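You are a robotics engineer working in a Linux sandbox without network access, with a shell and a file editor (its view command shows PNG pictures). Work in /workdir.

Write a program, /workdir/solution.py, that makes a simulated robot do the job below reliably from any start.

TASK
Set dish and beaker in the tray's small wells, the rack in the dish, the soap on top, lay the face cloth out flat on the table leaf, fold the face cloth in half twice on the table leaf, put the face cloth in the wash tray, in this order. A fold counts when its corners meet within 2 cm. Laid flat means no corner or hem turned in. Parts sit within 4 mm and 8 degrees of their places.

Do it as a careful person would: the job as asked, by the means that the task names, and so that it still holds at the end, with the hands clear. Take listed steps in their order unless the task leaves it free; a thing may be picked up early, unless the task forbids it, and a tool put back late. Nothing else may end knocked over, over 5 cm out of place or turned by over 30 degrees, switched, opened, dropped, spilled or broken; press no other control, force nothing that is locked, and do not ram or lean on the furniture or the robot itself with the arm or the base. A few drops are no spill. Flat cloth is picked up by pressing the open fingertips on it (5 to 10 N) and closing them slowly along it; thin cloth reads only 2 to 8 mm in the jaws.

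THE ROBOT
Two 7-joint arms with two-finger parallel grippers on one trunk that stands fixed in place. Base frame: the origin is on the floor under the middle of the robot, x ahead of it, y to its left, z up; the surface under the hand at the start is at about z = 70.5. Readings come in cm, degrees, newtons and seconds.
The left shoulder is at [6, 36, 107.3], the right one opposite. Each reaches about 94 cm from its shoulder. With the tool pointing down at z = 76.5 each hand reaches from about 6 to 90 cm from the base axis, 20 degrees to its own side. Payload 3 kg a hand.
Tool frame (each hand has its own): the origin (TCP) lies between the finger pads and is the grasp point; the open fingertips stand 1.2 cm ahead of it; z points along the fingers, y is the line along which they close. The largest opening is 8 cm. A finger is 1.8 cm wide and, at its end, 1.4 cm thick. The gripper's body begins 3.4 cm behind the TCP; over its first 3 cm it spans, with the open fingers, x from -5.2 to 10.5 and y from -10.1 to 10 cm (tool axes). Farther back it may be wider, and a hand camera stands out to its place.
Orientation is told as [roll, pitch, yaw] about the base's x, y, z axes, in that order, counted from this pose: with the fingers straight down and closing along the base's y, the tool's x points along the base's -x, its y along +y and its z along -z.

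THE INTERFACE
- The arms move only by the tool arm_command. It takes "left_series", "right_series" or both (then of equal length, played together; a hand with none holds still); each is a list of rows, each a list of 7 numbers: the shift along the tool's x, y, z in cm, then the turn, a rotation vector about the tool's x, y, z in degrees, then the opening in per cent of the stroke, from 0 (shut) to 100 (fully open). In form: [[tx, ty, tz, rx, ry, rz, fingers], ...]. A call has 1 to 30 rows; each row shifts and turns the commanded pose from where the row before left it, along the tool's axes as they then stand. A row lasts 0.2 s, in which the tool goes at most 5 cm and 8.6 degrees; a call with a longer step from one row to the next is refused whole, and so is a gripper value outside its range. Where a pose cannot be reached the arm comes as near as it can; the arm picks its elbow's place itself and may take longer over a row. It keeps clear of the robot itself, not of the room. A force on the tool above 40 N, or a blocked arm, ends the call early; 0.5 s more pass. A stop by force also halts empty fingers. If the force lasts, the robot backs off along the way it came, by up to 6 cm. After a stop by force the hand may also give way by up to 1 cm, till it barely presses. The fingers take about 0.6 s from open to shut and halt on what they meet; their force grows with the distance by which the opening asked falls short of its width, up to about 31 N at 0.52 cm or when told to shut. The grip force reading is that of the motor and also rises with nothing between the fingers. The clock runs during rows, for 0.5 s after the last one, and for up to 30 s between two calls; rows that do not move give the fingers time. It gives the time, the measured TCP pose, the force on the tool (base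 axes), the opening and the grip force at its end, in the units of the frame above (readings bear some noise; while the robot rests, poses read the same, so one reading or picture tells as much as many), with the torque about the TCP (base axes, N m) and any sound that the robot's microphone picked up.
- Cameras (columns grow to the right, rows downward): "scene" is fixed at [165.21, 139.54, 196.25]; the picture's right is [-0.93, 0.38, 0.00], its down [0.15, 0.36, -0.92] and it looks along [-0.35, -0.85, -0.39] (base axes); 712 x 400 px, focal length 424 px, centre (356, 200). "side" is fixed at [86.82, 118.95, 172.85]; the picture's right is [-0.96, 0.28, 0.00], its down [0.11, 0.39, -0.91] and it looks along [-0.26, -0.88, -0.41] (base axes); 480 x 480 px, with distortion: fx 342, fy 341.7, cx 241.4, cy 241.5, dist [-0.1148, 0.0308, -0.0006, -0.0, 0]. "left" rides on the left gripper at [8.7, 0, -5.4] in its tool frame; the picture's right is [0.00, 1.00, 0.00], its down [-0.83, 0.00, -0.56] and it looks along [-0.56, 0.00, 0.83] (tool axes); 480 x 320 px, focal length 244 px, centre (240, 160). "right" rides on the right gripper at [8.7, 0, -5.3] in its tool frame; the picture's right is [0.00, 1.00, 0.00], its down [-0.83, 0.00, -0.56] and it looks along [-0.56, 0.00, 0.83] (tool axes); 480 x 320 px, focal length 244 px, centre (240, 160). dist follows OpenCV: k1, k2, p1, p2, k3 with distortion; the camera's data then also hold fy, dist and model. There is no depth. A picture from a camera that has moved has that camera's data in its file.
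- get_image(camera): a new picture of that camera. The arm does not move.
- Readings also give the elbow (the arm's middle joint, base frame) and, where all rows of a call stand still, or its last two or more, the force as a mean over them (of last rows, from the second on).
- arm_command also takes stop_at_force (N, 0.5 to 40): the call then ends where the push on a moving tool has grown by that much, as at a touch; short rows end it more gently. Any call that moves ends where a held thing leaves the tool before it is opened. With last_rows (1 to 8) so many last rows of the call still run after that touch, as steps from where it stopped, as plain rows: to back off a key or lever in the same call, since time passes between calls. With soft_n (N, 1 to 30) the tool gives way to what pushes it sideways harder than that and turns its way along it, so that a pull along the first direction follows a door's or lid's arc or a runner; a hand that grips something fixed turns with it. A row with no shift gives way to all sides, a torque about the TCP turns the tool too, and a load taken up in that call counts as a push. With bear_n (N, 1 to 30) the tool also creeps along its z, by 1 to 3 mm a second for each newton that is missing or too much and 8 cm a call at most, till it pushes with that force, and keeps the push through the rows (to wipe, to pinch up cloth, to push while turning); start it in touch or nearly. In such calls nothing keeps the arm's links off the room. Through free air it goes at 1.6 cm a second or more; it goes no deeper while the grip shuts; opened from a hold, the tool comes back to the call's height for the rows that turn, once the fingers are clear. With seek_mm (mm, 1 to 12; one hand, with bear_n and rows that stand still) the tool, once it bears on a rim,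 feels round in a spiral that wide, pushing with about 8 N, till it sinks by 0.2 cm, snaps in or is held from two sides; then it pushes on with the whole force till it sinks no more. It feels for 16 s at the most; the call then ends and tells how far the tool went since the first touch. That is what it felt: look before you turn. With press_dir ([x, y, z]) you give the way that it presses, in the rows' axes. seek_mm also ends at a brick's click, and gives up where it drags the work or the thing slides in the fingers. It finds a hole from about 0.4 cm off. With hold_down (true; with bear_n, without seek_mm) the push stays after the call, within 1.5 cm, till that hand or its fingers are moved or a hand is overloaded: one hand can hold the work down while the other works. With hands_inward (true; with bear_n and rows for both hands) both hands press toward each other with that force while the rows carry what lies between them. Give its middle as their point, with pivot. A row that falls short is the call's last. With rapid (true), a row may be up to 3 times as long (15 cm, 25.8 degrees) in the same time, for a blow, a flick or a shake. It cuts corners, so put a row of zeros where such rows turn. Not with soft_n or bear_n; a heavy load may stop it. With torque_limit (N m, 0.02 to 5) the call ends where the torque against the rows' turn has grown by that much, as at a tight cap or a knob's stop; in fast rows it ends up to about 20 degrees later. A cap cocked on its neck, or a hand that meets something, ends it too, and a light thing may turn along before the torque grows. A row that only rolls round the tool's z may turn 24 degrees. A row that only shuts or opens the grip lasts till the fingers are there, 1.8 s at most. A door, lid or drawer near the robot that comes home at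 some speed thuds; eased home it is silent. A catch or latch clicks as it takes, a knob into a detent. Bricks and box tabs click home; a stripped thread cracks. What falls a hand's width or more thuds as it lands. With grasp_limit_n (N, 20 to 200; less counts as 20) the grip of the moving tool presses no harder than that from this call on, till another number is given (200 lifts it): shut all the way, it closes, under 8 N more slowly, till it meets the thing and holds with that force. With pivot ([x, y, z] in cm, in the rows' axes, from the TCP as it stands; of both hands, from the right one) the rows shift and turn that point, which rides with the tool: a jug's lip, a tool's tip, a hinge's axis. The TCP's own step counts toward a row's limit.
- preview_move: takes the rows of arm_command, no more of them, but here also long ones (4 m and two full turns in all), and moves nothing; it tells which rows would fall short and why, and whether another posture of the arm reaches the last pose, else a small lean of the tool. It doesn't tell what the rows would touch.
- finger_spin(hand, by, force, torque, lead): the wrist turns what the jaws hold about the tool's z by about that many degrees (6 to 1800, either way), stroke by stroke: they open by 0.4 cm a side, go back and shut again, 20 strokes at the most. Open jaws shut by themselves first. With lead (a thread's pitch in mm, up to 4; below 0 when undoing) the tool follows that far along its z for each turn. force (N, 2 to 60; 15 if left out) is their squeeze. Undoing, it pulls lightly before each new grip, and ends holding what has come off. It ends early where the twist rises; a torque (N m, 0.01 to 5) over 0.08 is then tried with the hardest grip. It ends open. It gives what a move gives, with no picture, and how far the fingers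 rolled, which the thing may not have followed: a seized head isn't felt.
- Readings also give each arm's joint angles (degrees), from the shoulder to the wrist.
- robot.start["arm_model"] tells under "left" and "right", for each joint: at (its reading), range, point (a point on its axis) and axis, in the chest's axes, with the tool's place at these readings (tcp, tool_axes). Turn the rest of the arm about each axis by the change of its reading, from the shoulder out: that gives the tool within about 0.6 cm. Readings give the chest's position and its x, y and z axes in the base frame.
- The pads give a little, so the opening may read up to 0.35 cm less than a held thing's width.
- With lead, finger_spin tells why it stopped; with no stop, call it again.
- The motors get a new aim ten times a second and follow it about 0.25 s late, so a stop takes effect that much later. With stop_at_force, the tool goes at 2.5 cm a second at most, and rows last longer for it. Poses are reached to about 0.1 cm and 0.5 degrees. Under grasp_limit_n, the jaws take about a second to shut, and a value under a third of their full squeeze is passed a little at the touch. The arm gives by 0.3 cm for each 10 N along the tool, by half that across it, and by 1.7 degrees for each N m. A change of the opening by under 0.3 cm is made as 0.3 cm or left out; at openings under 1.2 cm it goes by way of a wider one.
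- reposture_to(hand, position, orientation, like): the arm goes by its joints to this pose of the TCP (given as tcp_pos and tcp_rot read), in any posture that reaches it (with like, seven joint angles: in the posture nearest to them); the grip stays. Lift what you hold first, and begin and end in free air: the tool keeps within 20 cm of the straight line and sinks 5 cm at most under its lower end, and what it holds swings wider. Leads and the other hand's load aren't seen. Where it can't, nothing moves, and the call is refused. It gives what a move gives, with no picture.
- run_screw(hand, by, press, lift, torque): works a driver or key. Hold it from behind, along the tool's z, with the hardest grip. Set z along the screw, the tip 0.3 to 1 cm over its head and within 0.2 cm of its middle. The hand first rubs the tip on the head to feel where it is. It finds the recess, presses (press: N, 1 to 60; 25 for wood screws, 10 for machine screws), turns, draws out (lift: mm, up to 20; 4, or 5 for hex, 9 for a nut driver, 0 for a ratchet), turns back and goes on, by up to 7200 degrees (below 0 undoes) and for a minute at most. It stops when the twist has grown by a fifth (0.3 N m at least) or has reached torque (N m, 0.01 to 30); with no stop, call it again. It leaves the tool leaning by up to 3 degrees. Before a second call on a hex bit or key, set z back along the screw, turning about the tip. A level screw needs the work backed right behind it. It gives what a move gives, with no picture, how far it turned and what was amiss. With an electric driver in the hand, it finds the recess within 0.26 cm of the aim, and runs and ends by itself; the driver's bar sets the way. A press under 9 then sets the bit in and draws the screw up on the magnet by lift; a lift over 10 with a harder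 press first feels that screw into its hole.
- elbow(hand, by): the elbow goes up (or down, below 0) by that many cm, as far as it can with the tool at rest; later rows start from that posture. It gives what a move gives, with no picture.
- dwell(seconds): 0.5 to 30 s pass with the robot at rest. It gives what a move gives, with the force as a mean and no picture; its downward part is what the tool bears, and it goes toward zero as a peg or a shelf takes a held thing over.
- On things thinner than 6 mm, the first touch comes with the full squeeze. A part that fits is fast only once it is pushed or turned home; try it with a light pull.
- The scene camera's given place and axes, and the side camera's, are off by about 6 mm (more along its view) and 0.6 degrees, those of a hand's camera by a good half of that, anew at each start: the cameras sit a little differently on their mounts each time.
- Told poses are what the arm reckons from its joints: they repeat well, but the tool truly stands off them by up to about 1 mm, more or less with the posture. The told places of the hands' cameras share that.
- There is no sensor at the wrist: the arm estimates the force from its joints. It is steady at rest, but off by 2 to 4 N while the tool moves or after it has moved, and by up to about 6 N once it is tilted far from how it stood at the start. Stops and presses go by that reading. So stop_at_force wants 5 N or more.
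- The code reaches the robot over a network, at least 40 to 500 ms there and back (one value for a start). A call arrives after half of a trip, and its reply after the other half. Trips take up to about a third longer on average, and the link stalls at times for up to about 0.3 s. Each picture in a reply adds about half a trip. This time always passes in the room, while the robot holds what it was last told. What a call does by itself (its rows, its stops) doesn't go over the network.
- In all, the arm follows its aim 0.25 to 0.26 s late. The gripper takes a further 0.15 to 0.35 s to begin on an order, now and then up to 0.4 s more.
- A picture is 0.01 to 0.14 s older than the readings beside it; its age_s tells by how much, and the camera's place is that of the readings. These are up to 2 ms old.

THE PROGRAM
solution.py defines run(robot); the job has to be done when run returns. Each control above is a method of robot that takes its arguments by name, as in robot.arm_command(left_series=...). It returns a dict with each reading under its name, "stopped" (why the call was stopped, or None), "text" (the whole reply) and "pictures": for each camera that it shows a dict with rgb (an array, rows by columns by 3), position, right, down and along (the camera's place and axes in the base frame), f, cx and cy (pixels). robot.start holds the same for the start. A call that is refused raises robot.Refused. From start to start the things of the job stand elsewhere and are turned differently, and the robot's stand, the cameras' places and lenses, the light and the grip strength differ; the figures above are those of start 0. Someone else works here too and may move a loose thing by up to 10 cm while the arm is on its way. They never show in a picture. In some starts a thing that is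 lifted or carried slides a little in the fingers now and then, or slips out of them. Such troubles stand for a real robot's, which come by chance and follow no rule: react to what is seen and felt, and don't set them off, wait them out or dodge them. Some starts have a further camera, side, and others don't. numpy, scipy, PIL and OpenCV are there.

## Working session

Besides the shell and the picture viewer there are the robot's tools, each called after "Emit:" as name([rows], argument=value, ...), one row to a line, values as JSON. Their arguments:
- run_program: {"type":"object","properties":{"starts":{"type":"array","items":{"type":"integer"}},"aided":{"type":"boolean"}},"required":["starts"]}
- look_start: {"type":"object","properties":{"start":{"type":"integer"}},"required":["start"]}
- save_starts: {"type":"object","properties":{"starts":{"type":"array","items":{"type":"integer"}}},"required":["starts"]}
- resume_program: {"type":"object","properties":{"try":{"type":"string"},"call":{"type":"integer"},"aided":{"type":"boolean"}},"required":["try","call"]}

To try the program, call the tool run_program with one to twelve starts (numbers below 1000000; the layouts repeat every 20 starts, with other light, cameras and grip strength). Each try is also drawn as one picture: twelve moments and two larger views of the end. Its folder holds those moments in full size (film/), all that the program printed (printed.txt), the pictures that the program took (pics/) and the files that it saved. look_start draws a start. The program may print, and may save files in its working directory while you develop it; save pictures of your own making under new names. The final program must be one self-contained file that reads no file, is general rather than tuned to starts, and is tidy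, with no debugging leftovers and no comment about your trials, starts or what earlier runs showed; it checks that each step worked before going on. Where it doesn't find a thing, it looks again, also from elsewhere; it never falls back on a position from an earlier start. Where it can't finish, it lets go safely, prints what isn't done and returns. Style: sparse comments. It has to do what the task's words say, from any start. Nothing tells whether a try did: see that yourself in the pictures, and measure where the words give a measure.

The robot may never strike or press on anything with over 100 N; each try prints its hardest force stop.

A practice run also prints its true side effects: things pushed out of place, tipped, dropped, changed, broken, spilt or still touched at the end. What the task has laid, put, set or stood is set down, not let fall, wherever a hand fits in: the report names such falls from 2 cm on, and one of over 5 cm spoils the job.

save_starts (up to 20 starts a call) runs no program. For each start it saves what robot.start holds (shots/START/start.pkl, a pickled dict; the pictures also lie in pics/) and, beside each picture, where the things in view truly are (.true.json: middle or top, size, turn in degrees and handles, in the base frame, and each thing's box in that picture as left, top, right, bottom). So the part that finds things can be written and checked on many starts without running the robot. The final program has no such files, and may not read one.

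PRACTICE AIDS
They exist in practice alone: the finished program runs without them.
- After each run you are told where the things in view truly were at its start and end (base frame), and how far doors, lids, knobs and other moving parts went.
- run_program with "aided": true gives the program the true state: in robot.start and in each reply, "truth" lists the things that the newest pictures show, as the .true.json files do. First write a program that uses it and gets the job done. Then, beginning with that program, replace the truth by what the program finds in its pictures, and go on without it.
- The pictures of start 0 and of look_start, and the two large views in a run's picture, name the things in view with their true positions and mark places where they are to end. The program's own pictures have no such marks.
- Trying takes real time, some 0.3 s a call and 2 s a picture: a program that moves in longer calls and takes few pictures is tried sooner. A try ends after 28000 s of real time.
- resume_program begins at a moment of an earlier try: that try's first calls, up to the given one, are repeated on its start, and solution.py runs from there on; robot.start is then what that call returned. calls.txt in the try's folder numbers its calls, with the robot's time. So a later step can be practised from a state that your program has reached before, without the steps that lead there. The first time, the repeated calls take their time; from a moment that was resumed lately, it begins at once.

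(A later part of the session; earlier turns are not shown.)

```bash
cd /workdir; cat src/30_parts.py
```

```text
# ---------------------------------------------------------------- the small parts

# A seat's spot in the tray, its floor and rim over the table, and the thing that forms it.
Seat = namedtuple("Seat", "spot floor rim socket")
SEATS = {
    DISH: Seat((10.4, 4.04), 0.6, 2.0, OBLONG_WELL),
    BEAKER: Seat((10.4, -5.7), 0.6, 2.0, ROUND_WELL),
    RACK: Seat((10.4, 4.04), 1.8, 3.0, DISH),
    SOAP: Seat((10.4, 4.04), 3.4, 3.4, DISH),
}
# Height of the TCP over a part's underside when it is gripped.
GRIP_HEIGHT = {DISH: 2.15, BEAKER: 5.7, RACK: 1.7, SOAP: 1.55}
WELL_FLOOR = TABLE + 0.6
LARGE_WELL = (-4.0, 0.0)
BEAKER_WAITS = (-5.0, 1.0, 0.6)
LEVELS = (TABLE, WELL_FLOOR + 0.3, TABLE + 2.0, TABLE + 3.2)
BODY_HEIGHT = 3.4
BODY_PLAN = ((-5.2, -10.1), (10.5, 10.1))


def box_distance(points, low, high):
    """Distance of points from a box in the plane; below 0 inside it."""
    beyond = np.maximum(np.array(low) - points[..., :2], points[..., :2] - np.array(high))
    return np.linalg.norm(np.maximum(beyond, 0), axis=-1) + np.minimum(beyond.max(axis=-1), 0)


def route(start, goal, toll):
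    """The cheapest smooth way between two points of the plane, given a toll for each spot."""
    count = max(2, int(dist(start, goal) / 1.5))
    aside = np.arange(-20, 20.1, 0.5)
    spots = np.linspace(start, goal, count + 1)[:, None] + aside[:, None] * across(unit(goal - start))
    steps = np.hypot(dist(start, goal) / count, aside[:, None] - aside)
    steps[steps > 4.5] = 1e6
    cost, choices = np.where(aside == 0, 0, 1e6), []
    for tolls in toll(spots[1:]):
        options = cost + steps * (1 + tolls[:, None])
        choices.append(options.argmin(axis=1))
        cost = options.min(axis=1)
    lanes = [len(aside) // 2]
    for choice in reversed(choices):
        lanes.insert(0, choice[lanes[0]])
    way = spots[np.arange(count + 1), lanes]
    way[1:-1] = (way[:-2] + 2 * way[1:-1] + way[2:]) / 4
    return way


class Parts:
    """Finds the tray and the small parts, and puts each part in its seat."""

    def __init__(self, arms):
        self.arms = arms
        self.poses = {}
        self.seated = set()
        self.cloth = np.zeros((0, 2))
        self.leaf_x = None

    @property
    def tray(self):
        return self.poses[TRAY]

    def seat_pose(self, shape, height=None):
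        seat = SEATS[shape]
        return Pose(self.tray.point([*seat.spot, seat.floor if height is None else height]),
                    self.tray.yaw - 90)

    # ---- finding

    def find_tray(self):
        """Find the tray, and calibrate the left camera on it."""
        arms = self.arms
        for spot in ((57, 18), (52, 32), (62, 0), (50, -15)):
            views = [arms.inspect("left", at(spot, TABLE), 49)]
            tray = detect(views, TRAY, np.subtract(spot, 22), np.add(spot, 26), within=3)
            if tray is None:
                continue
            views += [arms.inspect("left", tray.foot + (ahead, 0, 0), distance, yaw, pitch)
                      for ahead, distance, yaw, pitch in ((4, 30, 0, 20), (0, 30, -90, 20), (2, 34, -170, 5))]
            tray = fit([(view, TRAY) for view in views], {TRAY: Pose(tray.foot, wrap(tray.yaw, 180))},
                       mounts=[arms.cameras["left"].mount], reaches=(10, 5, 3, 2))[TRAY]
            if support(views, TRAY, tray)[0] > 0.6:
                self.poses[TRAY] = tray
                return
        raise Failed("the tray was not found")

    def sees_tray(self, view):
        """Whether the tray is about where it was; if so, its pose is brought up to date."""
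        tray = fit([(view, TRAY)], {TRAY: self.tray}, spread=(0.5, 0.5, 1, 1, 1, 0.1), reaches=(14, 7, 3))[TRAY]
        seen = support([view], TRAY, tray, 2.5)[0] > 0.65
        if seen:
            self.poses[TRAY] = tray
        return seen

    def follow_tray(self):
        if not self.sees_tray(self.arms.inspect("left", self.tray.foot, 34)):
            self.find_tray()

    def survey(self):
        """Find the parts, and calibrate the right camera on them."""
        arms = self.arms
        self.find_tray()
        self.leaf_x = self.tray.foot[0] + 1
        middle = self.tray.foot + (6, -28, 0)
        views = [arms.inspect("left", middle, 32, -90, 13), arms.inspect("left", middle, 40)]
        for shape in SEATS:
            pose = detect(views, shape, middle - (20, 32, 0), middle + (16, 20, 0))
            if pose is not None:
                self.poses[shape] = pose
        grid = Grid(middle - (35, 35, 0), middle + (15, 30, 0), 1.0)
        green, seen = grid.merge(views, TABLE + 2, lambda v: v.colour("green"))
        self.cloth = grid.xy[ndimage.binary_erosion((green > 0.4) & (seen > 0.5), iterations=2)]
        found = {shape: pose for shape, pose in self.poses.items() if shape is not TRAY}
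        if len(found) > 1:
            middle = at(np.mean([pose.foot for pose in found.values()], axis=0), TABLE)
            views += [arms.inspect("right", middle, 36), arms.inspect("right", middle, 30, 90, 13)]
            self.poses.update(fit(list(product(views, found)), found,
                                  mounts=[arms.cameras["right"].mount], reaches=(9, 5, 3, 2)))
        for shape in SEATS:
            if shape not in self.poses:
                self.find(shape)

    def find(self, shape):
        """Look for a part, first where it was last seen, then along the leaf."""
        spots = [(self.poses.pop(shape).foot, 28)] if shape in self.poses else []
        spots += [(self.tray.foot + (4, y, 0), 38) for y in (-22, 0, -46, -70)]
        taken = [self.poses[other].foot for other in self.seated if other.colour == shape.colour]
        for spot, distance in spots:
            hand = "left" if spot[1] > -8 else "right"
            views = [self.arms.inspect(hand, at(spot, TABLE), distance, yaw, pitch)
                     for yaw, pitch in ((0, NADIR_PITCH), (-70 * SIDE[hand], 13))]
            pose = detect(views, shape, spot - 0.55 * distance, spot + 0.55 * distance, LEVELS, taken=taken)
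            if pose is not None:
                self.poses[shape] = self.settled(views, shape, pose)
                return
        raise Failed(f"the {shape.name} was not found")

    def settled(self, views, shape, pose):
        """The pose put level on a known floor, if it is near enough to one."""
        floor = min((TABLE, WELL_FLOOR, TABLE + TRAY.height), key=lambda z: abs(z - pose.foot[2]))
        if box_distance((pose.foot - self.tray.foot) @ self.tray.axes, (-14.5, -10.5), (14.5, 10.5)) > 0:
            floor = TABLE
        if pose.tilt > 12 or abs(floor - pose.foot[2]) > 0.5:
            return pose
        return fit([(view, shape) for view in views], {shape: Pose(at(pose.foot, floor), pose.yaw)})[shape]

    # ---- gripping

    def clearance(self, shape, position, axes, others=None):
        """Least distance between the other things and the gripper, opened for this part."""
        least = 20.0
        for other in others or self.poses:
            pose = self.poses[other]
            plan = outline(other)[0]
            points = (pose.point(np.c_[plan, np.full(len(plan), other.height)]) - position) @ axes
            rise = -points[:, 2].min()
            if other is shape or rise < -TIP:
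                continue
            span = shape.width / 2 + 2.2 + max(rise, 0)
            low, high = BODY_PLAN if rise > BODY_HEIGHT - 0.4 else ((-1, -span), (1, span))
            least = min(least, box_distance(points, low, high).min())
        return least

    def grasp(self, hand, shape, pose):
        """The best tool pose for gripping a part, and how far it is out of reach."""
        position = pose.point([0, 0, GRIP_HEIGHT[shape]])
        options = []
        for yaw in range(0, 360, 15) if shape is BEAKER else (0, 180):
            axes = pose.axes @ tool_axes(yaw)
            reach = max(strain(hand, position + rise * UP, axes) for rise in (0, 8))
            room = self.clearance(shape, position, axes)
            detour = abs(twist(hand, position, axes) + 90 * SIDE[hand]) / 100
            cost = 20 * max(reach, 0) + 10 * max(0.3 - room, 0) - min(room, 2) + detour
            options.append((cost, (position, axes), reach))
        return min(options, key=lambda option: option[0])[1:]

    def holds(self, hand, shape):
        return abs(self.arms.gap(hand) - shape.width + 0.1) < 0.45

    def pick(self, hand, shape):
        """Grip a part where it lies. False if it isn't there or isn't held."""
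        arms, pose = self.arms, self.poses[shape]
        position, axes = self.grasp(hand, shape, pose)[0]
        arms.opening[hand] = STROKE
        over = shape.height - GRIP_HEIGHT[shape]
        arms.go(hand, (position - (over + 7) * axes[:, 2], axes))
        for _ in range(2):
            view = arms.look(hand)
            pose = fit([(view, shape)], {shape: pose}, reaches=(12, 6, 3))[shape]
            if support([view], shape, pose, 3)[0] < 0.45:
                return False
            self.poses[shape] = pose
            position = pose.point([0, 0, GRIP_HEIGHT[shape]])
            if shape is not BEAKER:
                axes = pose.axes @ tool_axes(0 if axes[:, 1] @ pose.axes[:, 1] > 0 else 180)
            arms.opening[hand] = shape.width + 1.2
            if not arms.move({hand: [(position - (over + 3) * axes[:, 2], axes)]}, speed=0.5, ease=0, stop_at_force=14):
                return False
        if any(arms.move({hand: [(position, axes)]}, speed=0.5, ease=0, stop_at_force=limit)
               or arms.pose(hand)[0][2] < position[2] + 0.35 for limit in (7, 8)):
            arms.grip({hand: 0}, rows=4)
            if self.holds(hand, shape):
                return True
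        self.release(hand, shape)
        return False

    def release(self, hand, shape):
        arms = self.arms
        arms.grip({hand: shape.width + 1.0})
        position, axes = arms.pose(hand)
        arms.move({hand: [(position + 3.5 * UP, axes)]}, speed=1.5)
        arms.opening[hand] = STROKE
        arms.shift({hand: (shape.height - GRIP_HEIGHT[shape] + 4) * UP})

    def in_hand(self, hand, shape, below):
        """The pose of a part held level, `below` the TCP."""
        position, axes = self.arms.pose(hand)
        return Pose(position - below * UP, heading(axes[:, 1]) - 90)

    def carry(self, hand, shape, goal):
        """Take a held part low over the table, round the beaker and the cloth, to above a pose."""
        arms = self.arms
        position, axes = arms.pose(hand)
        # High enough to clear the tray's rim even if the part slides down in the fingers.
        height = max(goal.foot[2] + 1 + GRIP_HEIGHT[shape], TABLE + 3.6 + 1.15 * GRIP_HEIGHT[shape],
                     WELL_FLOOR + BEAKER.height + 0.7 - BODY_HEIGHT, position[2] + 1.5)

        def toll(spots):
            cost = np.maximum(abs(spots[..., 0] - self.leaf_x) - 12, 0)
            if shape is not BEAKER and BEAKER in self.poses:
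                cost += 3 * np.maximum(11 - np.linalg.norm(spots - self.poses[BEAKER].foot[:2], axis=-1), 0)
            if len(self.cloth):
                gap = np.linalg.norm(spots[..., None, :] - self.cloth[::3], axis=-1).min(axis=-1)
                cost += 0.5 * np.maximum(5 - gap, 0)
            return cost

        way = route(position[:2], goal.foot[:2], toll)
        start, end = (at(position, height), axes), (at(goal.foot, height), tool_axes(goal.yaw))
        shares = np.clip(np.linspace(0, 1.3, len(way)), 0, 1)
        path = [(at(xy, height), blend(hand, start, end, share)[1]) for xy, share in zip(way, shares)]
        for leg, speed in (([start], 1.5), (path, 3.0)):
            arrived = arms.move({hand: leg}, speed=speed)
            if not (arrived and self.holds(hand, shape)):
                self.put_down(hand, shape)
                return False
            self.poses[shape] = self.in_hand(hand, shape, GRIP_HEIGHT[shape])
        return True

    def put_down(self, hand, shape):
        """Set down what is still held, wherever the hand is, and let go."""
        here = self.in_hand(hand, shape, GRIP_HEIGHT[shape])
        if self.holds(hand, shape):
            self.arms.lower(hand, TABLE + GRIP_HEIGHT[shape] - 0.1)
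        else:
            here.foot = (2 * here.foot + self.poses[shape].foot) / 3
        self.poses[shape] = here
        self.release(hand, shape)

    # ---- placing

    def free_spot(self, hand, shape):
        """A pose on the leaf where a part can wait, with room for the left hand to take it."""
        options = []
        for x, y, yaw in product(range(-6, 14, 2), range(-56, -16, 2), (-90, -45, 0, 45)):
            pose = Pose(self.tray.foot + (x, y, 0), float(yaw))
            position, axes = pose.point([0, 0, GRIP_HEIGHT[shape]]), tool_axes(yaw)
            reach = max(strain(h, position + 8 * UP, axes) for h in {hand, "left"})
            gaps = [dist(pose.foot, p.foot) - (11 if BEAKER in (shape, other) else 5)
                    for other, p in self.poses.items() if other is not shape]
            gaps += [np.linalg.norm(self.cloth - pose.foot[:2], axis=1).min(initial=20) - 2]
            cost = 5 * max(reach + 2, 0) + 2 * max(6 - min(gaps), 0) + abs(yaw) / 90
            options.append((cost + dist(pose.foot, self.poses[shape].foot) / 20, pose, position, axes))
        options.sort(key=lambda option: option[0])
        return min(options[:40], key=lambda option:
                   option[0] + 10 * max(1 - self.clearance(shape, *option[2:]), 0))[1]

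    def shift_part(self, hand, shape, goal):
        """Move a part to a waiting place; whether it got there."""
        if not (self.pick(hand, shape) and self.carry(hand, shape, goal)):
            self.find(shape)
            return False
        self.arms.lower(hand, goal.foot[2] + GRIP_HEIGHT[shape] - 0.05, speed=0.4)
        self.release(hand, shape)
        self.poses[shape] = goal
        return True

    def socket(self, view, shape):
        """The well or dish that takes a part, as seen; None if it isn't where it should be."""
        socket, expected = SEATS[shape].socket, self.seat_pose(shape, WELL_FLOOR - TABLE)
        seen = fit([(view, socket)], {socket: expected},
                   spread=(0.2, 0.1, 1, 1, 1, 0.3), reaches=(12, 6, 3))[socket]
        if support([view], socket, seen, 2)[0] < 0.45:
            return None
        self.tray.foot += seen.foot - expected.foot
        return seen

    def held(self, view, shape, below):
        """The pose of the part in the left hand, as seen; None if it isn't square in the fingers."""
        look = shape._replace(colour="cool", glossy=False) if shape.glossy else shape
        guess = self.in_hand("left", shape, below)
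        for slack in (0.3, 0.02):
            pose = fit([(view, look)], {look: guess}, free=(0, 1, 2, 5),
                       spread=(1, 0.03, slack, 1, 1, 0.5), reaches=(22, 10, 5, 3))[look]
            if abs(pose.foot[2] - guess.foot[2]) > 0.2:
                break
        return pose if self.holds("left", shape) and support([view], look, pose, 2)[0] >= 0.25 else None

    def insert(self, shape):
        """Line the held part up by sight and lower it into its seat. False if it won't go in."""
        arms, seat, below = self.arms, SEATS[shape], GRIP_HEIGHT[shape]
        rim, hover = TABLE + seat.rim, 1.0
        for _ in range(8):
            position, axes = arms.pose("left")
            arms.move({"left": [(at(position, rim + below + hover), axes)]},
                      speed=0.5, ease=0, settle=1, stop_at_force=12)
            view, (position, axes) = arms.look("left"), arms.pose("left")
            held = self.held(view, shape, below)
            if held is None:
                return False
            below = position[2] - held.foot[2]
            # A part that has slid down in the fingers hides its seat until it is raised again.
            if held.foot[2] < rim + hover - 0.4:
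                continue
            beyond = view.without(shape, held)
            socket = self.socket(beyond, shape) if self.sees_tray(beyond) else None
            if socket is None:
                hover += 0.25
                continue
            shift = at(socket.foot - held.foot, 0)
            spin = 0 if shape is BEAKER else wrap(socket.yaw - held.yaw, 180)
            arms.move({"left": [(position + shift, turn(UP, spin) @ axes)]}, speed=1, ease=0)
            if np.linalg.norm(shift) > 0.4:
                continue
            end = max(TABLE + seat.floor + below - 0.05, rim + TIP + 0.05)
            if arms.lower("left", end, speed=0.25) < (0.8 if shape is SOAP else 0.5 * (rim + below - end)):
                return True
        return False

    def sits(self, shape):
        """Whether the part is seen in its seat, from where the left hand stands."""
        view = self.arms.look("left")
        if not self.sees_tray(view):
            return False
        seat = self.seat_pose(shape)
        # Only the top of the rack shows over the dish's rim.
        sunk = 1.2 if shape is RACK else 0.0
        look = shape._replace(height=shape.height - sunk)
        pose = fit([(view, look)], {look: Pose(seat.foot + sunk * UP, seat.axes)}, reaches=(9, 5, 3))[look]
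        self.poses[shape] = Pose(pose.foot - sunk * UP, pose.axes)
        if shape is SOAP:
            seat = self.socket(view.without(shape, pose), shape) or seat
        square = shape is BEAKER or abs(wrap(pose.yaw - seat.yaw, 180)) < 5
        near = dist(pose.foot, seat.foot) < (0.3 if shape is SOAP else 0.4)
        return support([view], look, pose, 2)[0] > 0.5 and near and square

    def seat(self, shape):
        """Bring a part to its seat, by way of the other hand if it is out of the left one's reach."""
        for attempt in range(10):
            grip, reach = self.grasp("left", shape, self.poses[shape])
            if reach > 0 and self.grasp("right", shape, self.poses[shape])[1] < reach:
                self.shift_part("right", shape, self.free_spot("right", shape))
                continue
            # The gripper doesn't fill the corners of its plan, so a tight spot is first tried by feel.
            if self.clearance(shape, *grip, [BEAKER]) < (0 if attempt > 1 else -2):
                self.get_past_beaker(shape)
                continue
            if self.pick("left", shape) and self.carry("left", shape, self.seat_pose(shape, SEATS[shape].rim)):
                if self.insert(shape):
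                    self.release("left", shape)
                    if self.sits(shape):
                        self.seated.add(shape)
                        return
                elif not self.holds("left", shape) or self.carry("left", shape, self.free_spot("left", shape)):
                    self.put_down("left", shape)
                self.follow_tray()
            self.find(shape)
            if shape is not BEAKER and BEAKER not in self.seated:
                self.find(BEAKER)
        raise Failed(f"the {shape.name} could not be seated")

    def get_past_beaker(self, shape):
        """Move the beaker off a part that has come to lie too near it; a seated one is put back."""
        was_seated = BEAKER in self.seated
        self.seated.discard(BEAKER)
        if self.shift_part("left", BEAKER, self.free_spot("left", BEAKER)) and was_seated:
            self.shift_part("left", shape, self.free_spot("left", shape))
        if was_seated:
            self.seat(BEAKER)

    def seat_all(self):
        """Seat the parts in their order. The tall beaker waits in the large well till the dish is in."""
        for _ in range(3):
            beyond_reach = self.grasp("left", BEAKER, self.poses[BEAKER])[1] > 0
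            if beyond_reach or self.shift_part("left", BEAKER, Pose(self.tray.point(BEAKER_WAITS), -90.0)):
                break
        for shape in SEATS:
            self.seat(shape)

    def confirm(self, shape):
        """Look again at a seated part, and seat it anew if it has left its place."""
        for _ in range(2):
            seat = self.seat_pose(shape)
            self.arms.opening["left"] = STROKE
            self.arms.go("left", (seat.point([0, 0, shape.height + 7.5]), tool_axes(seat.yaw)))
            if self.sits(shape):
                return
            self.find_tray()
        self.seated.remove(shape)
        self.find(shape)
        self.seat(shape)
```

```bash
cd /workdir; cat src/10_vision.py; cat src/w1.py src/clog.py src/devwrap.py; cat b.sh
```

```text
# ---------------------------------------------------------------- pictures

class Camera:
    """What is learnt about a hand camera: its mount's error and its colour cast."""

    def __init__(self):
        self.mount = np.zeros(6)
        self.cast = None

    def balanced(self, rgb):
        """The picture scaled so that the grey table reads (1, 1, 1)."""
        image = rgb.astype(np.float32)
        coarse = cv2.blur(image, (5, 5))[::3, ::3].reshape(-1, 3) + 1
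        chroma = np.log(coarse[:, [0, 2]] / coarse[:, [1]])
        grey = bright = coarse[:, 1] > np.percentile(coarse[:, 1], 30)
        cast = np.zeros(2) if self.cast is None else self.cast
        for radius in (0.25, 0.15, 0.08, 0.05) if self.cast is None else (0.06,):
            near = bright & (np.linalg.norm(chroma - cast, axis=1) < radius)
            if near.sum() > 300:
                cast, grey = np.median(chroma[near], axis=0), near
        self.cast = cast if self.cast is None else 0.8 * self.cast + 0.2 * cast
        white = np.median(coarse[grey, 1]) * np.exp([self.cast[0], 0, self.cast[1]])
        return image / white.astype(np.float32)


def sample(image, uv):
    """Bilinear samples of an image at an array of (column, row) points."""
    grid = uv.reshape(uv.shape[0], -1, 2).astype(np.float32)
    values = cv2.remap(image, grid, None, cv2.INTER_LINEAR)
    return values.reshape(uv.shape[:-1] + image.shape[2:])


class View:
    """A hand camera's picture; it follows later corrections of that camera's mount."""

    def __init__(self, picture, camera, gap):
        self.mount = camera.mount
        self.told_place = np.array(picture["position"], float)
        told = np.array([picture["right"], picture["down"], picture["along"]], float).T
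        self.told_axes = Rotation.from_matrix(told).as_matrix()
        self.focal = picture["f"]
        self.centre = np.array([picture["cx"], picture["cy"]]) - 0.5
        self.image = camera.balanced(picture["rgb"])
        self.smooth = cv2.GaussianBlur(self.image, (0, 0), 0.9) + 0.02
        red, green, blue = np.log(self.smooth).transpose(2, 0, 1)
        self.hue = np.degrees(np.arctan2(blue - green, red - green))
        self.saturation = np.hypot(blue - green, red - green)
        rows, columns = np.indices(self.hue.shape)
        fingers = (rows > self.centre[1] + 56) & (abs(columns - self.centre[0]) > 12.5 * gap - 18)
        self.clear = (~fingers).astype(np.float32)
        self.clear[:2] = self.clear[-2:] = self.clear[:, :2] = self.clear[:, -2:] = 0
        self.maps = {}

    def frame(self):
        spin = Rotation.from_rotvec(np.radians(self.mount[3:])).as_matrix()
        return self.told_place + self.told_axes @ self.mount[:3], self.told_axes @ spin

    @property
    def place(self):
        return self.frame()[0]

    def project(self, points):
        place, axes = self.frame()
        local = (np.asarray(points, float) - place) @ axes
        return self.centre + self.focal * local[..., :2] / np.maximum(local[..., 2:], 0.5)

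    def colour(self, name):
        """How much each pixel has the named colour, from 0 to 1."""
        if name not in self.maps:
            if name == "grey":
                match = 2.5 - self.saturation / 0.08
            elif name == "cool":
                match = 1.2 - 4 * np.log(self.smooth[..., 0] / self.smooth[..., 2])
            else:
                hue, tolerance, least = COLOURS[name]
                match = np.clip(2.0 - 1.5 * abs(wrap(self.hue - hue)) / tolerance, 0, 1)
                match *= np.clip(2.0 * self.saturation / least - 1.5, 0, 1)
            if name == "yellow":
                match *= np.clip((self.smooth[..., 0] - 0.4) * 6, 0, 1)
            self.maps[name] = np.clip(match, 0, 1).astype(np.float32)
        return self.maps[name]

    def without(self, shape, pose):
        """This view, with what the thing hides left out."""
        plan = outline(shape)[0] * 1.12
        body = np.vstack([np.c_[plan, np.full(len(plan), z)] for z in (0, shape.height)])
        hull = cv2.convexHull(self.project(pose.point(body)).astype(np.int32))
        view = copy(self)
        view.clear = cv2.fillConvexPoly(self.clear.copy(), hull, 0)
        return view


class Grid:
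    """A top view of a patch of the table: rows run along x, columns along y."""

    def __init__(self, low, high, step):
        self.low, self.step = np.array(low[:2], float), step
        shape = np.ceil((np.array(high[:2]) - self.low) / step).astype(int) + 1
        self.xy = self.low + step * np.indices(shape).transpose(1, 2, 0)

    def cell(self, xy):
        return (np.asarray(xy)[..., :2] - self.low) / self.step

    def pixels(self, view, z):
        return view.project(np.dstack([self.xy, np.full(self.xy.shape[:2], z)]))

    def merge(self, views, z, channel):
        """Mean of a channel over the views at height z, and how many views see each cell."""
        total = count = 0.0
        for view in views:
            uv = self.pixels(view, z)
            seen = sample(view.clear, uv)
            total, count = total + seen * sample(channel(view), uv), count + seen
        return total / np.maximum(count, 1e-3), count


# ---------------------------------------------------------------- rigid things

def outline(shape):
    """Points round the shape's plan, set in by its bevel, and their outward normals."""
    radius = shape.corner - shape.bevel
    half = np.array([shape.length, shape.width]) / 2 - shape.corner
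    if half.max() < 0.01:
        normals = direction(np.arange(0, 360, 6.0)).T
        return radius * normals, normals
    points, normals = [], []
    for k, sign in product((0, 1), (1, -1)):
        normal = sign * np.eye(2)[k]
        reach = half[1 - k] - 0.15
        spots = np.linspace(-reach, reach, int(np.clip(7 * reach, 12, 36)))
        if shape.name == "rack" and k == 0:
            # Only the runners reach the rack's ends.
            spots = np.outer((1, -1), np.linspace(1.7, reach, 5)).ravel()
        for s in spots:
            points.append(normal * (half[k] + radius) + s * np.eye(2)[1 - k])
            normals.append(normal)
    return np.array(points), np.array(normals)


def visible_edge(view, shape, pose):
    """The outline as this view sees it, in the thing's own axes, with image normals."""
    plan, normals = outline(shape)
    eye = (view.place - pose.foot) @ pose.axes
    facing = ((eye[:2] - plan) * normals).sum(axis=1)
    # Seen at a grazing angle, the tray's wall mirrors the table.
    keep = (facing < 0) | (facing > 0.35 * eye[2]) | (shape is not TRAY)
    plan, normals, wall_shows = plan[keep], normals[keep], facing[keep] > shape.bevel
    z = np.where(wall_shows & (not shape.glossy), shape.bevel, shape.height - shape.bevel)
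    local = np.c_[plan, z]
    uv = view.project(pose.point(local))
    along = view.project(pose.point(local + 0.05 * np.c_[across(normals.T).T, 0 * z])) - uv
    outward = across(along.T).T / np.maximum(np.linalg.norm(along, axis=1, keepdims=True), 1e-9)
    rim = view.project(pose.point(local + 0.05 * np.c_[normals, 0 * z])) - uv
    outward *= np.sign((outward * rim).sum(axis=1, keepdims=True))
    bulge = view.focal * shape.bevel / np.linalg.norm(eye - local, axis=1)
    return local, outward, bulge[:, None] * outward


def edge_strength(view, shape, line, profile):
    """Along lines that run outward: the contrast, and where the colours suit the thing's edge."""
    def change(values, gap):
        return values[:, 6 + gap:values.shape[1] - 6 + gap] - values[:, 6 - gap:-6 - gap]

    if shape.colour == "hole":
        light = np.log(profile.sum(axis=2) + 0.3)
        return change(light, 1), (sample(view.colour("tan"), line)[:, 12:] > 0.4) & (change(light, 5) > 0.15)
    own = sample(view.colour(shape.colour), line)
    slope = np.linalg.norm(change(profile, 1), axis=2)
    inside, outside = np.maximum(own[:, :-12], own[:, 2:-10]) > 0.4, own[:, 12:] < 0.4
    if shape.colour in ("blue", "tan"):
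        warmth = (profile[..., 0] - profile[..., 2]) * (1 if shape.colour == "tan" else -1)
        slope += 2 * np.clip(-change(warmth, 1), -0.02, None)
        outside = (outside & (change(warmth, 4) < -0.015)) | (change(warmth, 4) < -0.075)
    return slope, inside & outside


def match_edge(view, shape, pose, reach):
    """Find the thing's edge within `reach` pixels of where the pose puts it."""
    local, outward, bulge = visible_edge(view, shape, pose)
    uv = view.project(pose.point(local)) + bulge
    steps = np.arange(-reach - 3, reach + 3.1, 0.5)
    line = uv[:, None] + steps[:, None] * outward[:, None]
    aside = across(outward.T).T[:, None]
    profile = sum(sample(view.image, line + k * aside) for k in (-1, 0, 1)) / 3
    profile = ndimage.gaussian_filter1d(profile, 1.2, axis=1)
    slope, plausible = edge_strength(view, shape, line, profile)
    score, clear = slope * plausible, sample(view.clear, line)
    rows, best = np.arange(len(uv)), score[:, 1:-1].argmax(axis=1) + 1
    before, peak, after = (slope[rows, best + k] for k in (-1, 0, 1))
    shift = np.clip((after - before) / np.maximum(2 * (2 * peak - before - after), 1e-6), -1, 1)
    offset = steps[6:-6][best] + 0.5 * shift
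    seen = clear[:, len(steps) // 2] > 0.99
    found = seen & (score[rows, best] > 0.05) & (clear[rows, best + 6] > 0.99)
    target = uv + offset[:, None] * outward - bulge
    return local[found], outward[found], target[found], offset[found], int(seen.sum())


def fit(pairs, poses, free=(0, 1, 5), mounts=(), reaches=(7, 4, 2.5), spread=None):
    """Fit poses (by shape) and camera mounts to the edges seen in (view, shape) pairs."""
    shapes, free = list(poses), list(free)
    spread = np.array([3, 3, 3, 20, 20, 20] if spread is None else spread, float)

    def apply(x):
        for k, mount in enumerate(mounts):
            mount[:] = x[len(shapes) * len(free) + 6 * k:][:6]
        moved = {}
        for k, shape in enumerate(shapes):
            delta = np.zeros(6)
            delta[free] = x[k * len(free):][:len(free)]
            moved[shape] = poses[shape].nudged(delta)
        return moved

    def residuals(x, matches, softness):
        now = apply(x)
        misses = np.concatenate([((view.project(now[shape].point(local)) - target) * outward).sum(axis=1)
                                 for view, shape, (local, outward, target, _, _) in matches])
        return np.r_[np.sign(misses) * softness * np.sqrt(np.log1p((misses / softness) ** 2)), x / scale]

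    scale = np.concatenate([spread[free]] * len(shapes) + [np.full(6, 0.3)] * len(mounts))
    x = np.concatenate([np.zeros(len(shapes) * len(free))] + [m.copy() for m in mounts])
    for reach in reaches:
        now = apply(x)
        matches = [(view, shape, match_edge(view, shape, now[shape], reach)) for view, shape in pairs]
        for softness in (reach / 2, reach / 6):
            x = least_squares(residuals, x, args=(matches, softness), x_scale=scale, max_nfev=10).x
    return apply(x)


def support(views, shape, pose, within=1.3):
    """The share of the outline in view that lies on a matching edge, and the share in view."""
    matches = [match_edge(view, shape, pose, 3) for view in views]
    seen = sum(m[4] for m in matches)
    hits = sum(int((abs(m[3]) < within).sum()) for m in matches)
    return hits / max(seen, 1), max(m[4] for m in matches) / len(outline(shape)[0])


def footprint(shape, yaw, xy, margin=0.0):
    """Which of the offsets xy lie within the shape's plan, grown by a margin."""
    local = np.stack([xy @ direction(yaw), xy @ direction(yaw + 90)], axis=-1)
    half = np.array([shape.length, shape.width]) / 2 - shape.corner
    return np.linalg.norm(np.maximum(abs(local) - half, 0), axis=-1) < shape.corner + margin


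def candidates(views, shape, low, high, base, count=3):
    """Likely poses on a level at height `base`, from a top view of the thing's colour."""
    step = 0.8 if shape is TRAY else 0.3
    size = int((np.hypot(shape.length, shape.width) / 2 + 1.5) / step)
    grid = Grid(np.array(low[:2]) - size * step, np.array(high[:2]) + size * step, step)
    top = base + shape.height
    colour, seen = grid.merge(views, top, lambda v: v.colour(shape.colour))
    if shape.colour == "blue":
        dark, _ = grid.merge(views, top, lambda v: v.colour("blue") * (v.saturation > 0.85))
        colour = (colour + dark) / 2 if shape is BEAKER else colour - 0.3 * dark
    colour = (colour * (seen > 0.5)).astype(np.float32)
    offsets = step * (np.indices((2 * size + 1,) * 2).transpose(1, 2, 0) - size)
    yaws = [0] if shape is BEAKER else range(0, 180, 10)
    scores = []
    for yaw in yaws:
        body = footprint(shape, yaw, offsets)
        ring = footprint(shape, yaw, offsets, 1.4) & ~body
        kernel = body / body.sum() - 0.7 * ring / ring.sum()
        scores.append(cv2.filter2D(colour, -1, kernel.astype(np.float32)))
    scores = np.array(scores)
    scores[:, :size] = scores[:, -size:] = scores[:, :, :size] = scores[:, :, -size:] = -1
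    found = []
    while len(found) < count and scores.max() > 0.2:
        k, i, j = np.unravel_index(scores.argmax(), scores.shape)
        found.append((scores[k, i, j], Pose(at(grid.xy[i, j], base), float(yaws[k]))))
        scores[:, np.linalg.norm(grid.xy - grid.xy[i, j], axis=2) < 0.45 * shape.width] = -1
    return found


def detect(views, shape, low, high, levels=(TABLE,), within=1.3, taken=()):
    """The thing's pose within a box of the table, away from spots already taken, or None.

    With several levels to try, its height and tilt are fitted too.
    """
    best, best_score = None, 0.0
    pairs, free = [(view, shape) for view in views], range(6) if len(levels) > 1 else (0, 1, 5)
    for base in levels:
        for likeness, guess in candidates(views, shape, low, high, base):
            if any(dist(guess.foot, spot) < 3 for spot in taken):
                continue
            pose = fit(pairs, {shape: guess}, free, reaches=(9, 5, 3), spread=(3, 3, 1, 6, 6, 20))[shape]
            share, shown = support(views, shape, pose, within)
            if share >= 0.5 and shown > 0.5 and share + likeness / 2 > best_score:
                best, best_score = pose, share + likeness / 2
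    return best


_held=Parts.held
def held(self,view,shape,below):
    r=_held(self,view,shape,below); log('misfit',shape.name,below,r and self.arms.pose('left')[0][2]-r.foot[2],r and r.foot); return r
Parts.held=held
_so=Parts.socket
def socket(self,view,shape):
    r=_so(self,view,shape); log('socket',r and r.foot); return r
Parts.socket=socket
_sits=Parts.sits
def sits(self,shape):
    r=_sits(self,shape); log('sits',shape.name,r,self.poses[shape].foot-self.seat_pose(shape).foot,self.poses[shape].yaw); return r
Parts.sits=sits
_find=Parts.find
def find(self,shape):
    _find(self,shape); p=self.poses[shape]; print('find',shape.name,p.foot.round(1),round(p.yaw),round(p.tilt))
Parts.find=find
_sv=Parts.survey
def survey(self):
    _sv(self); log('survey',*[(s.name,p.foot.round(2).tolist(),round(p.yaw,1)) for s,p in self.poses.items()])
Parts.survey=survey
_ft=Parts.find_tray
def find_tray(self):
    again=TRAY in self.poses; _ft(self)
    if again: print('find_tray',_tag(),self.tray.foot.round(2))
Parts.find_tray=find_tray
_pa=Cloth.put_away
def put_away(self):
    log('## parts done',self.arms.state['clock']); _pa(self); print('done',self.arms.state['clock'],int(time.time()-_T0))
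Cloth.put_away=put_away
_ovv=Cloth.overview
def overview(self,*a):
    if time.time()-_T0>CAP*60: raise Failed('dev time cap')
    return _ovv(self,*a)
Cloth.overview=overview
CAP=40
CLOTHLOG[0]=False
def tcs(arms):
    t=true_thing(arms,'face cloth','own_corners')
    return (t['own_corners'],t['lies_open']) if t else None
def _wrap(name,fmt):
    f=getattr(Cloth,name)
    def g(self,*a,**k):
        r=f(self,*a,**k); log('##',name,*fmt(self,a,r)); return r
    setattr(Cloth,name,g)
def cstr(c): return '(%.1f,%.1f a%d f%.1f)'%(*c.tip,c.angle,c.flaw)
def _ov(s,a,r):
    q,m=r.quad(); return ['n%d'%s.arms.n,'area %d'%r.area,q.round(1).tolist(),side_lengths(q).round(1).tolist(),'misfit %.1f ruck %.1f'%(m,r.rucked),'stage',s.stage(r),'TRUE',tcs(s.arms)]
_wrap('overview',_ov)
_wrap('best_pair',lambda s,a,r:['%.1f'%r[0],r[1] and {h:cstr(c) for h,c in r[1].items()},[cstr(c) for c in a[0].corners()]])
_wrap('take_corners',lambda s,a,r:[r,{h:(cstr(c),s.arms.gap(h)) for h,c in a[0].items()}])
_wrap('take_side',lambda s,a,r:[r,s.arms.gap(a[0]),s.arms.pose(a[0])[0]])
_wrap('carry',lambda s,a,r:[r,[s.arms.pose(h)[0].round(1).tolist() for h in a[0]]])
for n in('shake_out','pull','lay','fold_once','fold_again','stow','brush'): _wrap(n,lambda s,a,r:[True,'t%d'%s.arms.state['clock']])
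def cloth_stage(cl):
    try: cl.put_away(); print('done',cl.arms.state['clock'],int(time.time()-_T0))
    except Failed as e: print('FAILED',e,cl.arms.state['clock'],int(time.time()-_T0))
_carry=Cloth.carry
def carry(self,paths,*a,**k):
    h=next(iter(paths)); fold=sys._getframe(1).f_code.co_name.startswith('fold')
    if fold: self.arms.look(h); log('## held',tcs(self.arms))
    r=_carry(self,paths,*a,**k)
    if fold: self.arms.look(h); log('## over',tcs(self.arms))
    return r
Cloth.carry=carry
import pickle, time, sys
_T0=time.time()
_look=Arms.look
def _tag():
    f=sys._getframe(2); n=[]
    while f and len(n)<2:
        if f.f_code.co_name not in('<lambda>','<listcomp>'): n.append(f.f_code.co_name)
        f=f.f_back
    return '-'.join(n[::-1])
def look(self,hand):
    r=dict(self.robot.get_image(camera=hand)); self.n=getattr(self,'n',-1)+1
    r['last']={k:v for k,v in self.state.items() if k not in('pictures','truth')}; r['mount']=self.cameras[hand].mount.copy(); r['cast']=self.cameras[hand].cast
    r['truth']=[t for t in r.get('truth',[]) if t['name'] not in('cotton wipe','small drawer')]
    self.truth=r['truth']
    pickle.dump(r,open('L%03d_%s_%s.pkl'%(self.n,hand[0],_tag()),'wb'))
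    log('look',self.n,hand,_tag(),[(t['own_corners'],t['lies_open'],t['top_z']) for t in r['truth'] if t['name']=='face cloth'] if CLOTHLOG[0] else '')
    return View(r['pictures'][hand],self.cameras[hand],self.gap(hand))
Arms.look=look
CLOTHLOG=[False]
_LOG=open('log.txt','a')
def log(*a):
    print(*[np.round(x,2).tolist() if isinstance(x,(np.ndarray,float)) else x for x in a],file=_LOG,flush=True)
_send=Arms.send
def send(self,rows,**o):
    ok=_send(self,rows,**o); s=self.state
    log('  t%.0f'%s['clock'],_tag(),len(next(iter(rows.values()))),o or '',*[(h[0],s[h+'_tcp_pos'],s[h+'_tcp_rot'],s[h+'_force'],s[h+'_finger_gap']) for h in rows],(s['stopped'] or '')[:90],*[l for l in s['text'].split('\n') if any(k in l for k in('sound','short','heard','reach'))])
    return ok
Arms.send=send
def true_thing(arms,name,key='centre'):
    for t in arms.truth:
        if t['name']==name and key in t: return t
#!/bin/sh
cd /workdir/src && cat 00_head.py 10_vision.py 20_motion.py 30_parts.py $( [ -f 40_cloth.py ] && echo 40_cloth.py ) devwrap.py "$@" > ../solution.py && python3 -m py_compile ../solution.py
```

```bash
cd /workdir; cat ov2.py; python3 ov2.py 045 046 047 2>&1 | tail -50
```

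```text
import sys,glob,re,ast,numpy as np
r=lambda a:str(np.round(a,1).tolist()).replace(' ','')
rows=[]
Q=lambda l:np.array(ast.literal_eval(re.search(r'area \d+ (\[\[.*?\]\])',l).group(1)))
T=lambda l:np.array(ast.literal_eval(l.split('TRUE')[1].strip())[0])[:,:2]
for d in sorted(sum([glob.glob('runs/'+a+'*') for a in sys.argv[1:]],[])):
    O=[l for l in open(d+'/log.txt') if l.startswith('## overview')]; h=None
    for k,l in enumerate(O):
        if 'stage 0' in l: c0=T(l); m=c0.mean(0); idx=sorted(range(4),key=lambda k:(np.degrees(np.arctan2(*(c0[k]-m)[1::-1]))-90)%360); h=None
        if 'stage 1' in l: h=l
        elif h and 200<int(l.split()[4])<250 and 'stage 3' not in l:
            c=T(l)[idx]; D=np.linalg.norm(c[:,None]-c,axis=2).max(); s=np.linalg.norm(Q(l)-np.roll(Q(l),-1,0),axis=1)
            nx=O[k+1] if k+1<len(O) and 'stage 3' in O[k+1] else None
            D2=np.linalg.norm(T(nx)[:,None]-T(nx),axis=2).max() if nx else 0
            rows.append((D,'%s D%.1f>%.1f in%s out%s R%s dq1%s dq2%s bot%s s%s a%s %s'%(d[5:].replace('start',''),D,D2,r(c[3]-c[1]),r(c[0]-c[1]),r(c[2]-c[1]),r(Q(l)[1]-Q(h)[1]),r(Q(l)[2]-Q(h)[2]),r(c[1]-T(h)[idx][1]),r(s),l.split()[4],re.search(r'misfit.*stage \w',l).group(0).replace('misfit ','m').replace('ruck ','r').replace('stage ',''))))
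            if 'stage 2' in l: h=None
for _,x in sorted(rows): print(x)
047_74 D0.9>1.1 in[0.3,-0.8] out[0.6,0.1] R[0.3,-0.6] dq1[0.0,-0.1] dq2[0.2,0.5] bot[-0.2,0.3] s[15.8,14.5,14.6,15.2] a229 m0.5 r0.4 2
047_67 D1.1>1.1 in[-0.1,-0.8] out[0.4,0.2] R[0.0,-0.6] dq1[-0.2,0.0] dq2[0.2,0.5] bot[0.0,0.5] s[15.6,14.6,14.6,14.9] a226 m0.5 r0.0 2
047_69 D1.1>0.9 in[0.3,-0.8] out[1.0,-0.1] R[0.2,-0.9] dq1[0.0,-0.1] dq2[0.5,0.2] bot[0.0,0.2] s[15.5,14.6,14.7,15.0] a227 m0.4 r0.0 2
047_80 D1.2>1.1 in[0.6,-1.0] out[0.5,0.0] R[0.6,-0.6] dq1[0.2,-0.3] dq2[0.2,0.5] bot[0.0,0.3] s[15.9,14.6,14.8,15.0] a230 m0.6 r0.1 2
047_66 D1.2>1.2 in[0.0,-0.6] out[0.1,0.6] R[0.3,-0.5] dq1[-0.4,0.1] dq2[0.0,0.4] bot[0.0,0.5] s[15.7,14.7,14.7,15.1] a229 m0.5 r0.2 2
047_71 D1.2>1.1 in[-0.2,-0.8] out[0.1,0.4] R[-0.1,-0.5] dq1[-0.2,-0.5] dq2[0.0,0.4] bot[0.0,0.2] s[16.0,14.7,14.5,15.1] a231 m0.6 r0.0 2
046_64 D1.3>0.0 in[0.8,-1.0] out[1.0,0.2] R[0.3,-0.5] dq1[0.3,-0.4] dq2[0.7,0.7] bot[0.0,0.4] s[15.8,14.9,14.6,14.9] a230 m0.6 r0.7 2
046_58 D1.3>0.0 in[0.4,-1.1] out[0.4,0.2] R[-0.1,-0.4] dq1[0.1,-0.3] dq2[0.5,0.6] bot[-0.1,0.5] s[15.9,14.8,14.7,15.1] a233 m0.5 r0.0 2
047_70 D1.3>1.1 in[0.7,-1.1] out[0.4,0.1] R[0.7,-0.7] dq1[0.1,0.0] dq2[0.1,0.3] bot[0.0,0.4] s[16.0,14.7,14.8,15.0] a231 m0.7 r0.4 2
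045_49 D1.3>1.3 in[0.3,-0.8] out[0.4,0.5] R[-0.2,-0.4] dq1[0.1,-0.3] dq2[0.5,0.4] bot[0.0,0.4] s[15.7,14.8,14.6,15.1] a230 m0.5 r1.3 2
045_41 D1.4>1.2 in[0.4,-1.3] out[0.7,-0.2] R[0.3,-0.9] dq1[0.3,-0.4] dq2[0.5,0.3] bot[-0.2,0.1] s[15.9,14.7,14.7,15.0] a229 m0.5 r0.1 2
045_52 D1.4>1.4 in[0.2,-0.9] out[0.6,0.4] R[-0.1,-0.5] dq1[0.1,-0.4] dq2[0.3,0.3] bot[-0.1,0.2] s[15.7,14.6,14.7,15.1] a229 m0.5 r0.8 2
046_55 D1.4>0.0 in[0.7,-1.2] out[1.1,0.0] R[0.1,-0.3] dq1[0.2,-0.7] dq2[0.8,0.6] bot[0.0,0.3] s[15.9,14.9,14.5,15.0] a230 m0.6 r0.2 2
046_65 D1.4>0.0 in[0.1,-0.9] out[0.2,0.5] R[0.2,0.0] dq1[-0.1,-0.7] dq2[0.2,0.6] bot[0.0,0.5] s[15.5,14.7,14.2,15.2] a227 m0.6 r0.6 2
045_46 D1.4>1.3 in[0.0,-0.9] out[0.2,0.5] R[-0.3,-0.3] dq1[0.2,-0.4] dq2[0.0,0.5] bot[0.0,0.4] s[15.8,14.6,14.7,15.2] a229 m0.5 r0.8 2
045_42 D1.4>1.4 in[0.0,-0.9] out[0.3,0.5] R[-0.2,-0.3] dq1[0.1,-0.4] dq2[0.2,0.6] bot[0.0,0.4] s[15.7,14.5,14.7,15.1] a229 m0.6 r0.6 2
047_72 D1.4>1.3 in[-0.2,-1.1] out[0.1,0.3] R[-0.1,-0.5] dq1[-0.1,-0.7] dq2[0.1,0.1] bot[0.0,0.2] s[16.1,14.8,14.5,15.2] a231 m0.5 r2.4 2
045_47 D1.5>1.4 in[0.2,-1.1] out[0.4,0.4] R[-0.3,-0.2] dq1[0.1,-0.6] dq2[0.2,0.5] bot[-0.1,0.4] s[15.7,14.6,14.6,15.1] a228 m0.5 r0.2 2
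046_57 D1.5>0.0 in[0.6,-1.1] out[0.8,0.4] R[0.0,-0.3] dq1[0.2,-0.8] dq2[0.4,0.5] bot[-0.1,0.3] s[15.8,14.9,14.6,15.0] a230 m0.6 r2.0 2
046_54 D1.6>0.0 in[1.2,-1.0] out[0.8,0.2] R[1.1,-0.6] dq1[0.4,-0.2] dq2[0.7,0.3] bot[0.0,0.1] s[16.0,15.2,14.5,14.8] a232 m0.8 r0.2 2
046_73 D1.6>0.0 in[1.1,-0.7] out[0.1,0.5] R[0.7,-0.3] dq1[0.1,-0.2] dq2[0.2,0.4] bot[0.0,0.3] s[15.8,14.8,14.6,15.2] a231 m0.9 r0.2 2
047_61 D1.6>1.5 in[-0.2,-0.9] out[0.0,0.7] R[-0.3,-0.7] dq1[0.1,-0.4] dq2[0.2,0.0] bot[0.0,0.0] s[15.7,14.7,14.8,14.9] a229 m0.5 r2.2 2
047_62 D1.7>1.6 in[-0.1,-0.8] out[0.1,0.9] R[0.3,-0.3] dq1[-0.3,-1.0] dq2[0.1,-0.1] bot[0.0,-0.1] s[16.1,14.8,14.6,15.0] a232 m0.5 r2.5 2
047_75 D1.8>2.0 in[-0.5,-1.7] out[0.0,-0.2] R[0.2,-0.4] dq1[-0.6,-1.2] dq2[0.2,-0.5] bot[-0.1,0.3] s[16.2,15.1,14.9,15.1] a238 m0.9 r1.6 2
045_50 D1.8>1.7 in[0.9,-1.6] out[0.7,-0.5] R[0.3,-0.2] dq1[0.4,-1.3] dq2[0.7,-0.3] bot[0.0,0.3] s[15.7,14.7,14.6,15.0] a229 m0.5 r0.0 2
047_76 D1.9>1.6 in[-0.4,-1.9] out[0.1,-1.2] R[0.3,-0.7] dq1[-0.6,-1.5] dq2[0.0,-2.1] bot[0.0,0.0] s[15.6,14.9,15.6,15.2] a238 m0.7 r0.0 2
045_45 D2.0>1.7 in[1.4,-1.3] out[1.3,-0.2] R[1.5,-1.3] dq1[-0.3,0.1] dq2[0.7,0.2] bot[0.0,0.1] s[15.7,15.3,14.7,14.5] a230 m0.9 r0.4 2
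046_63 D2.0>0.0 in[1.8,-0.6] out[0.6,1.0] R[1.1,-0.2] dq1[0.3,-0.1] dq2[0.5,0.5] bot[-0.1,0.3] s[15.5,15.2,14.8,15.0] a232 m0.8 r1.3 2
045_43 D2.1>2.3 in[0.8,-1.9] out[0.2,0.0] R[0.7,-0.7] dq1[-0.3,-0.9] dq2[-0.2,-0.1] bot[0.0,0.3] s[16.5,14.8,14.3,14.9] a231 m0.8 r2.0 2
045_48 D3.2>0.0 in[2.0,-2.5] out[1.1,-0.6] R[0.7,-1.0] dq1[-0.1,-1.3] dq2[0.9,-0.5] bot[0.0,0.1] s[16.6,15.6,14.7,15.0] a240 m1.4 r4.2 N
045_48 D3.2>0.0 in[2.0,-2.5] out[1.1,-0.6] R[0.7,-1.0] dq1[0.1,-1.3] dq2[0.8,-0.6] bot[0.0,0.1] s[16.8,15.3,14.9,14.7] a239 m1.4 r4.0 N
045_48 D3.2>0.0 in[2.0,-2.5] out[1.1,-0.6] R[0.7,-1.0] dq1[0.1,-1.3] dq2[0.8,-0.6] bot[0.0,0.1] s[16.8,15.3,14.9,14.7] a239 m1.5 r3.7 N
045_48 D3.2>0.0 in[2.0,-2.5] out[1.1,-0.6] R[0.7,-1.0] dq1[0.1,-1.3] dq2[0.8,-0.6] bot[0.0,0.1] s[16.8,15.3,14.9,14.8] a239 m1.4 r4.0 N
047_76 D8.8>0.0 in[-0.4,5.9] out[0.5,8.1] R[0.4,-0.7] dq1[-0.5,0.0] dq2[0.0,0.0] bot[0.0,0.0] s[14.2,14.8,13.5,15.3] a211 m0.7 r20.2 N
```

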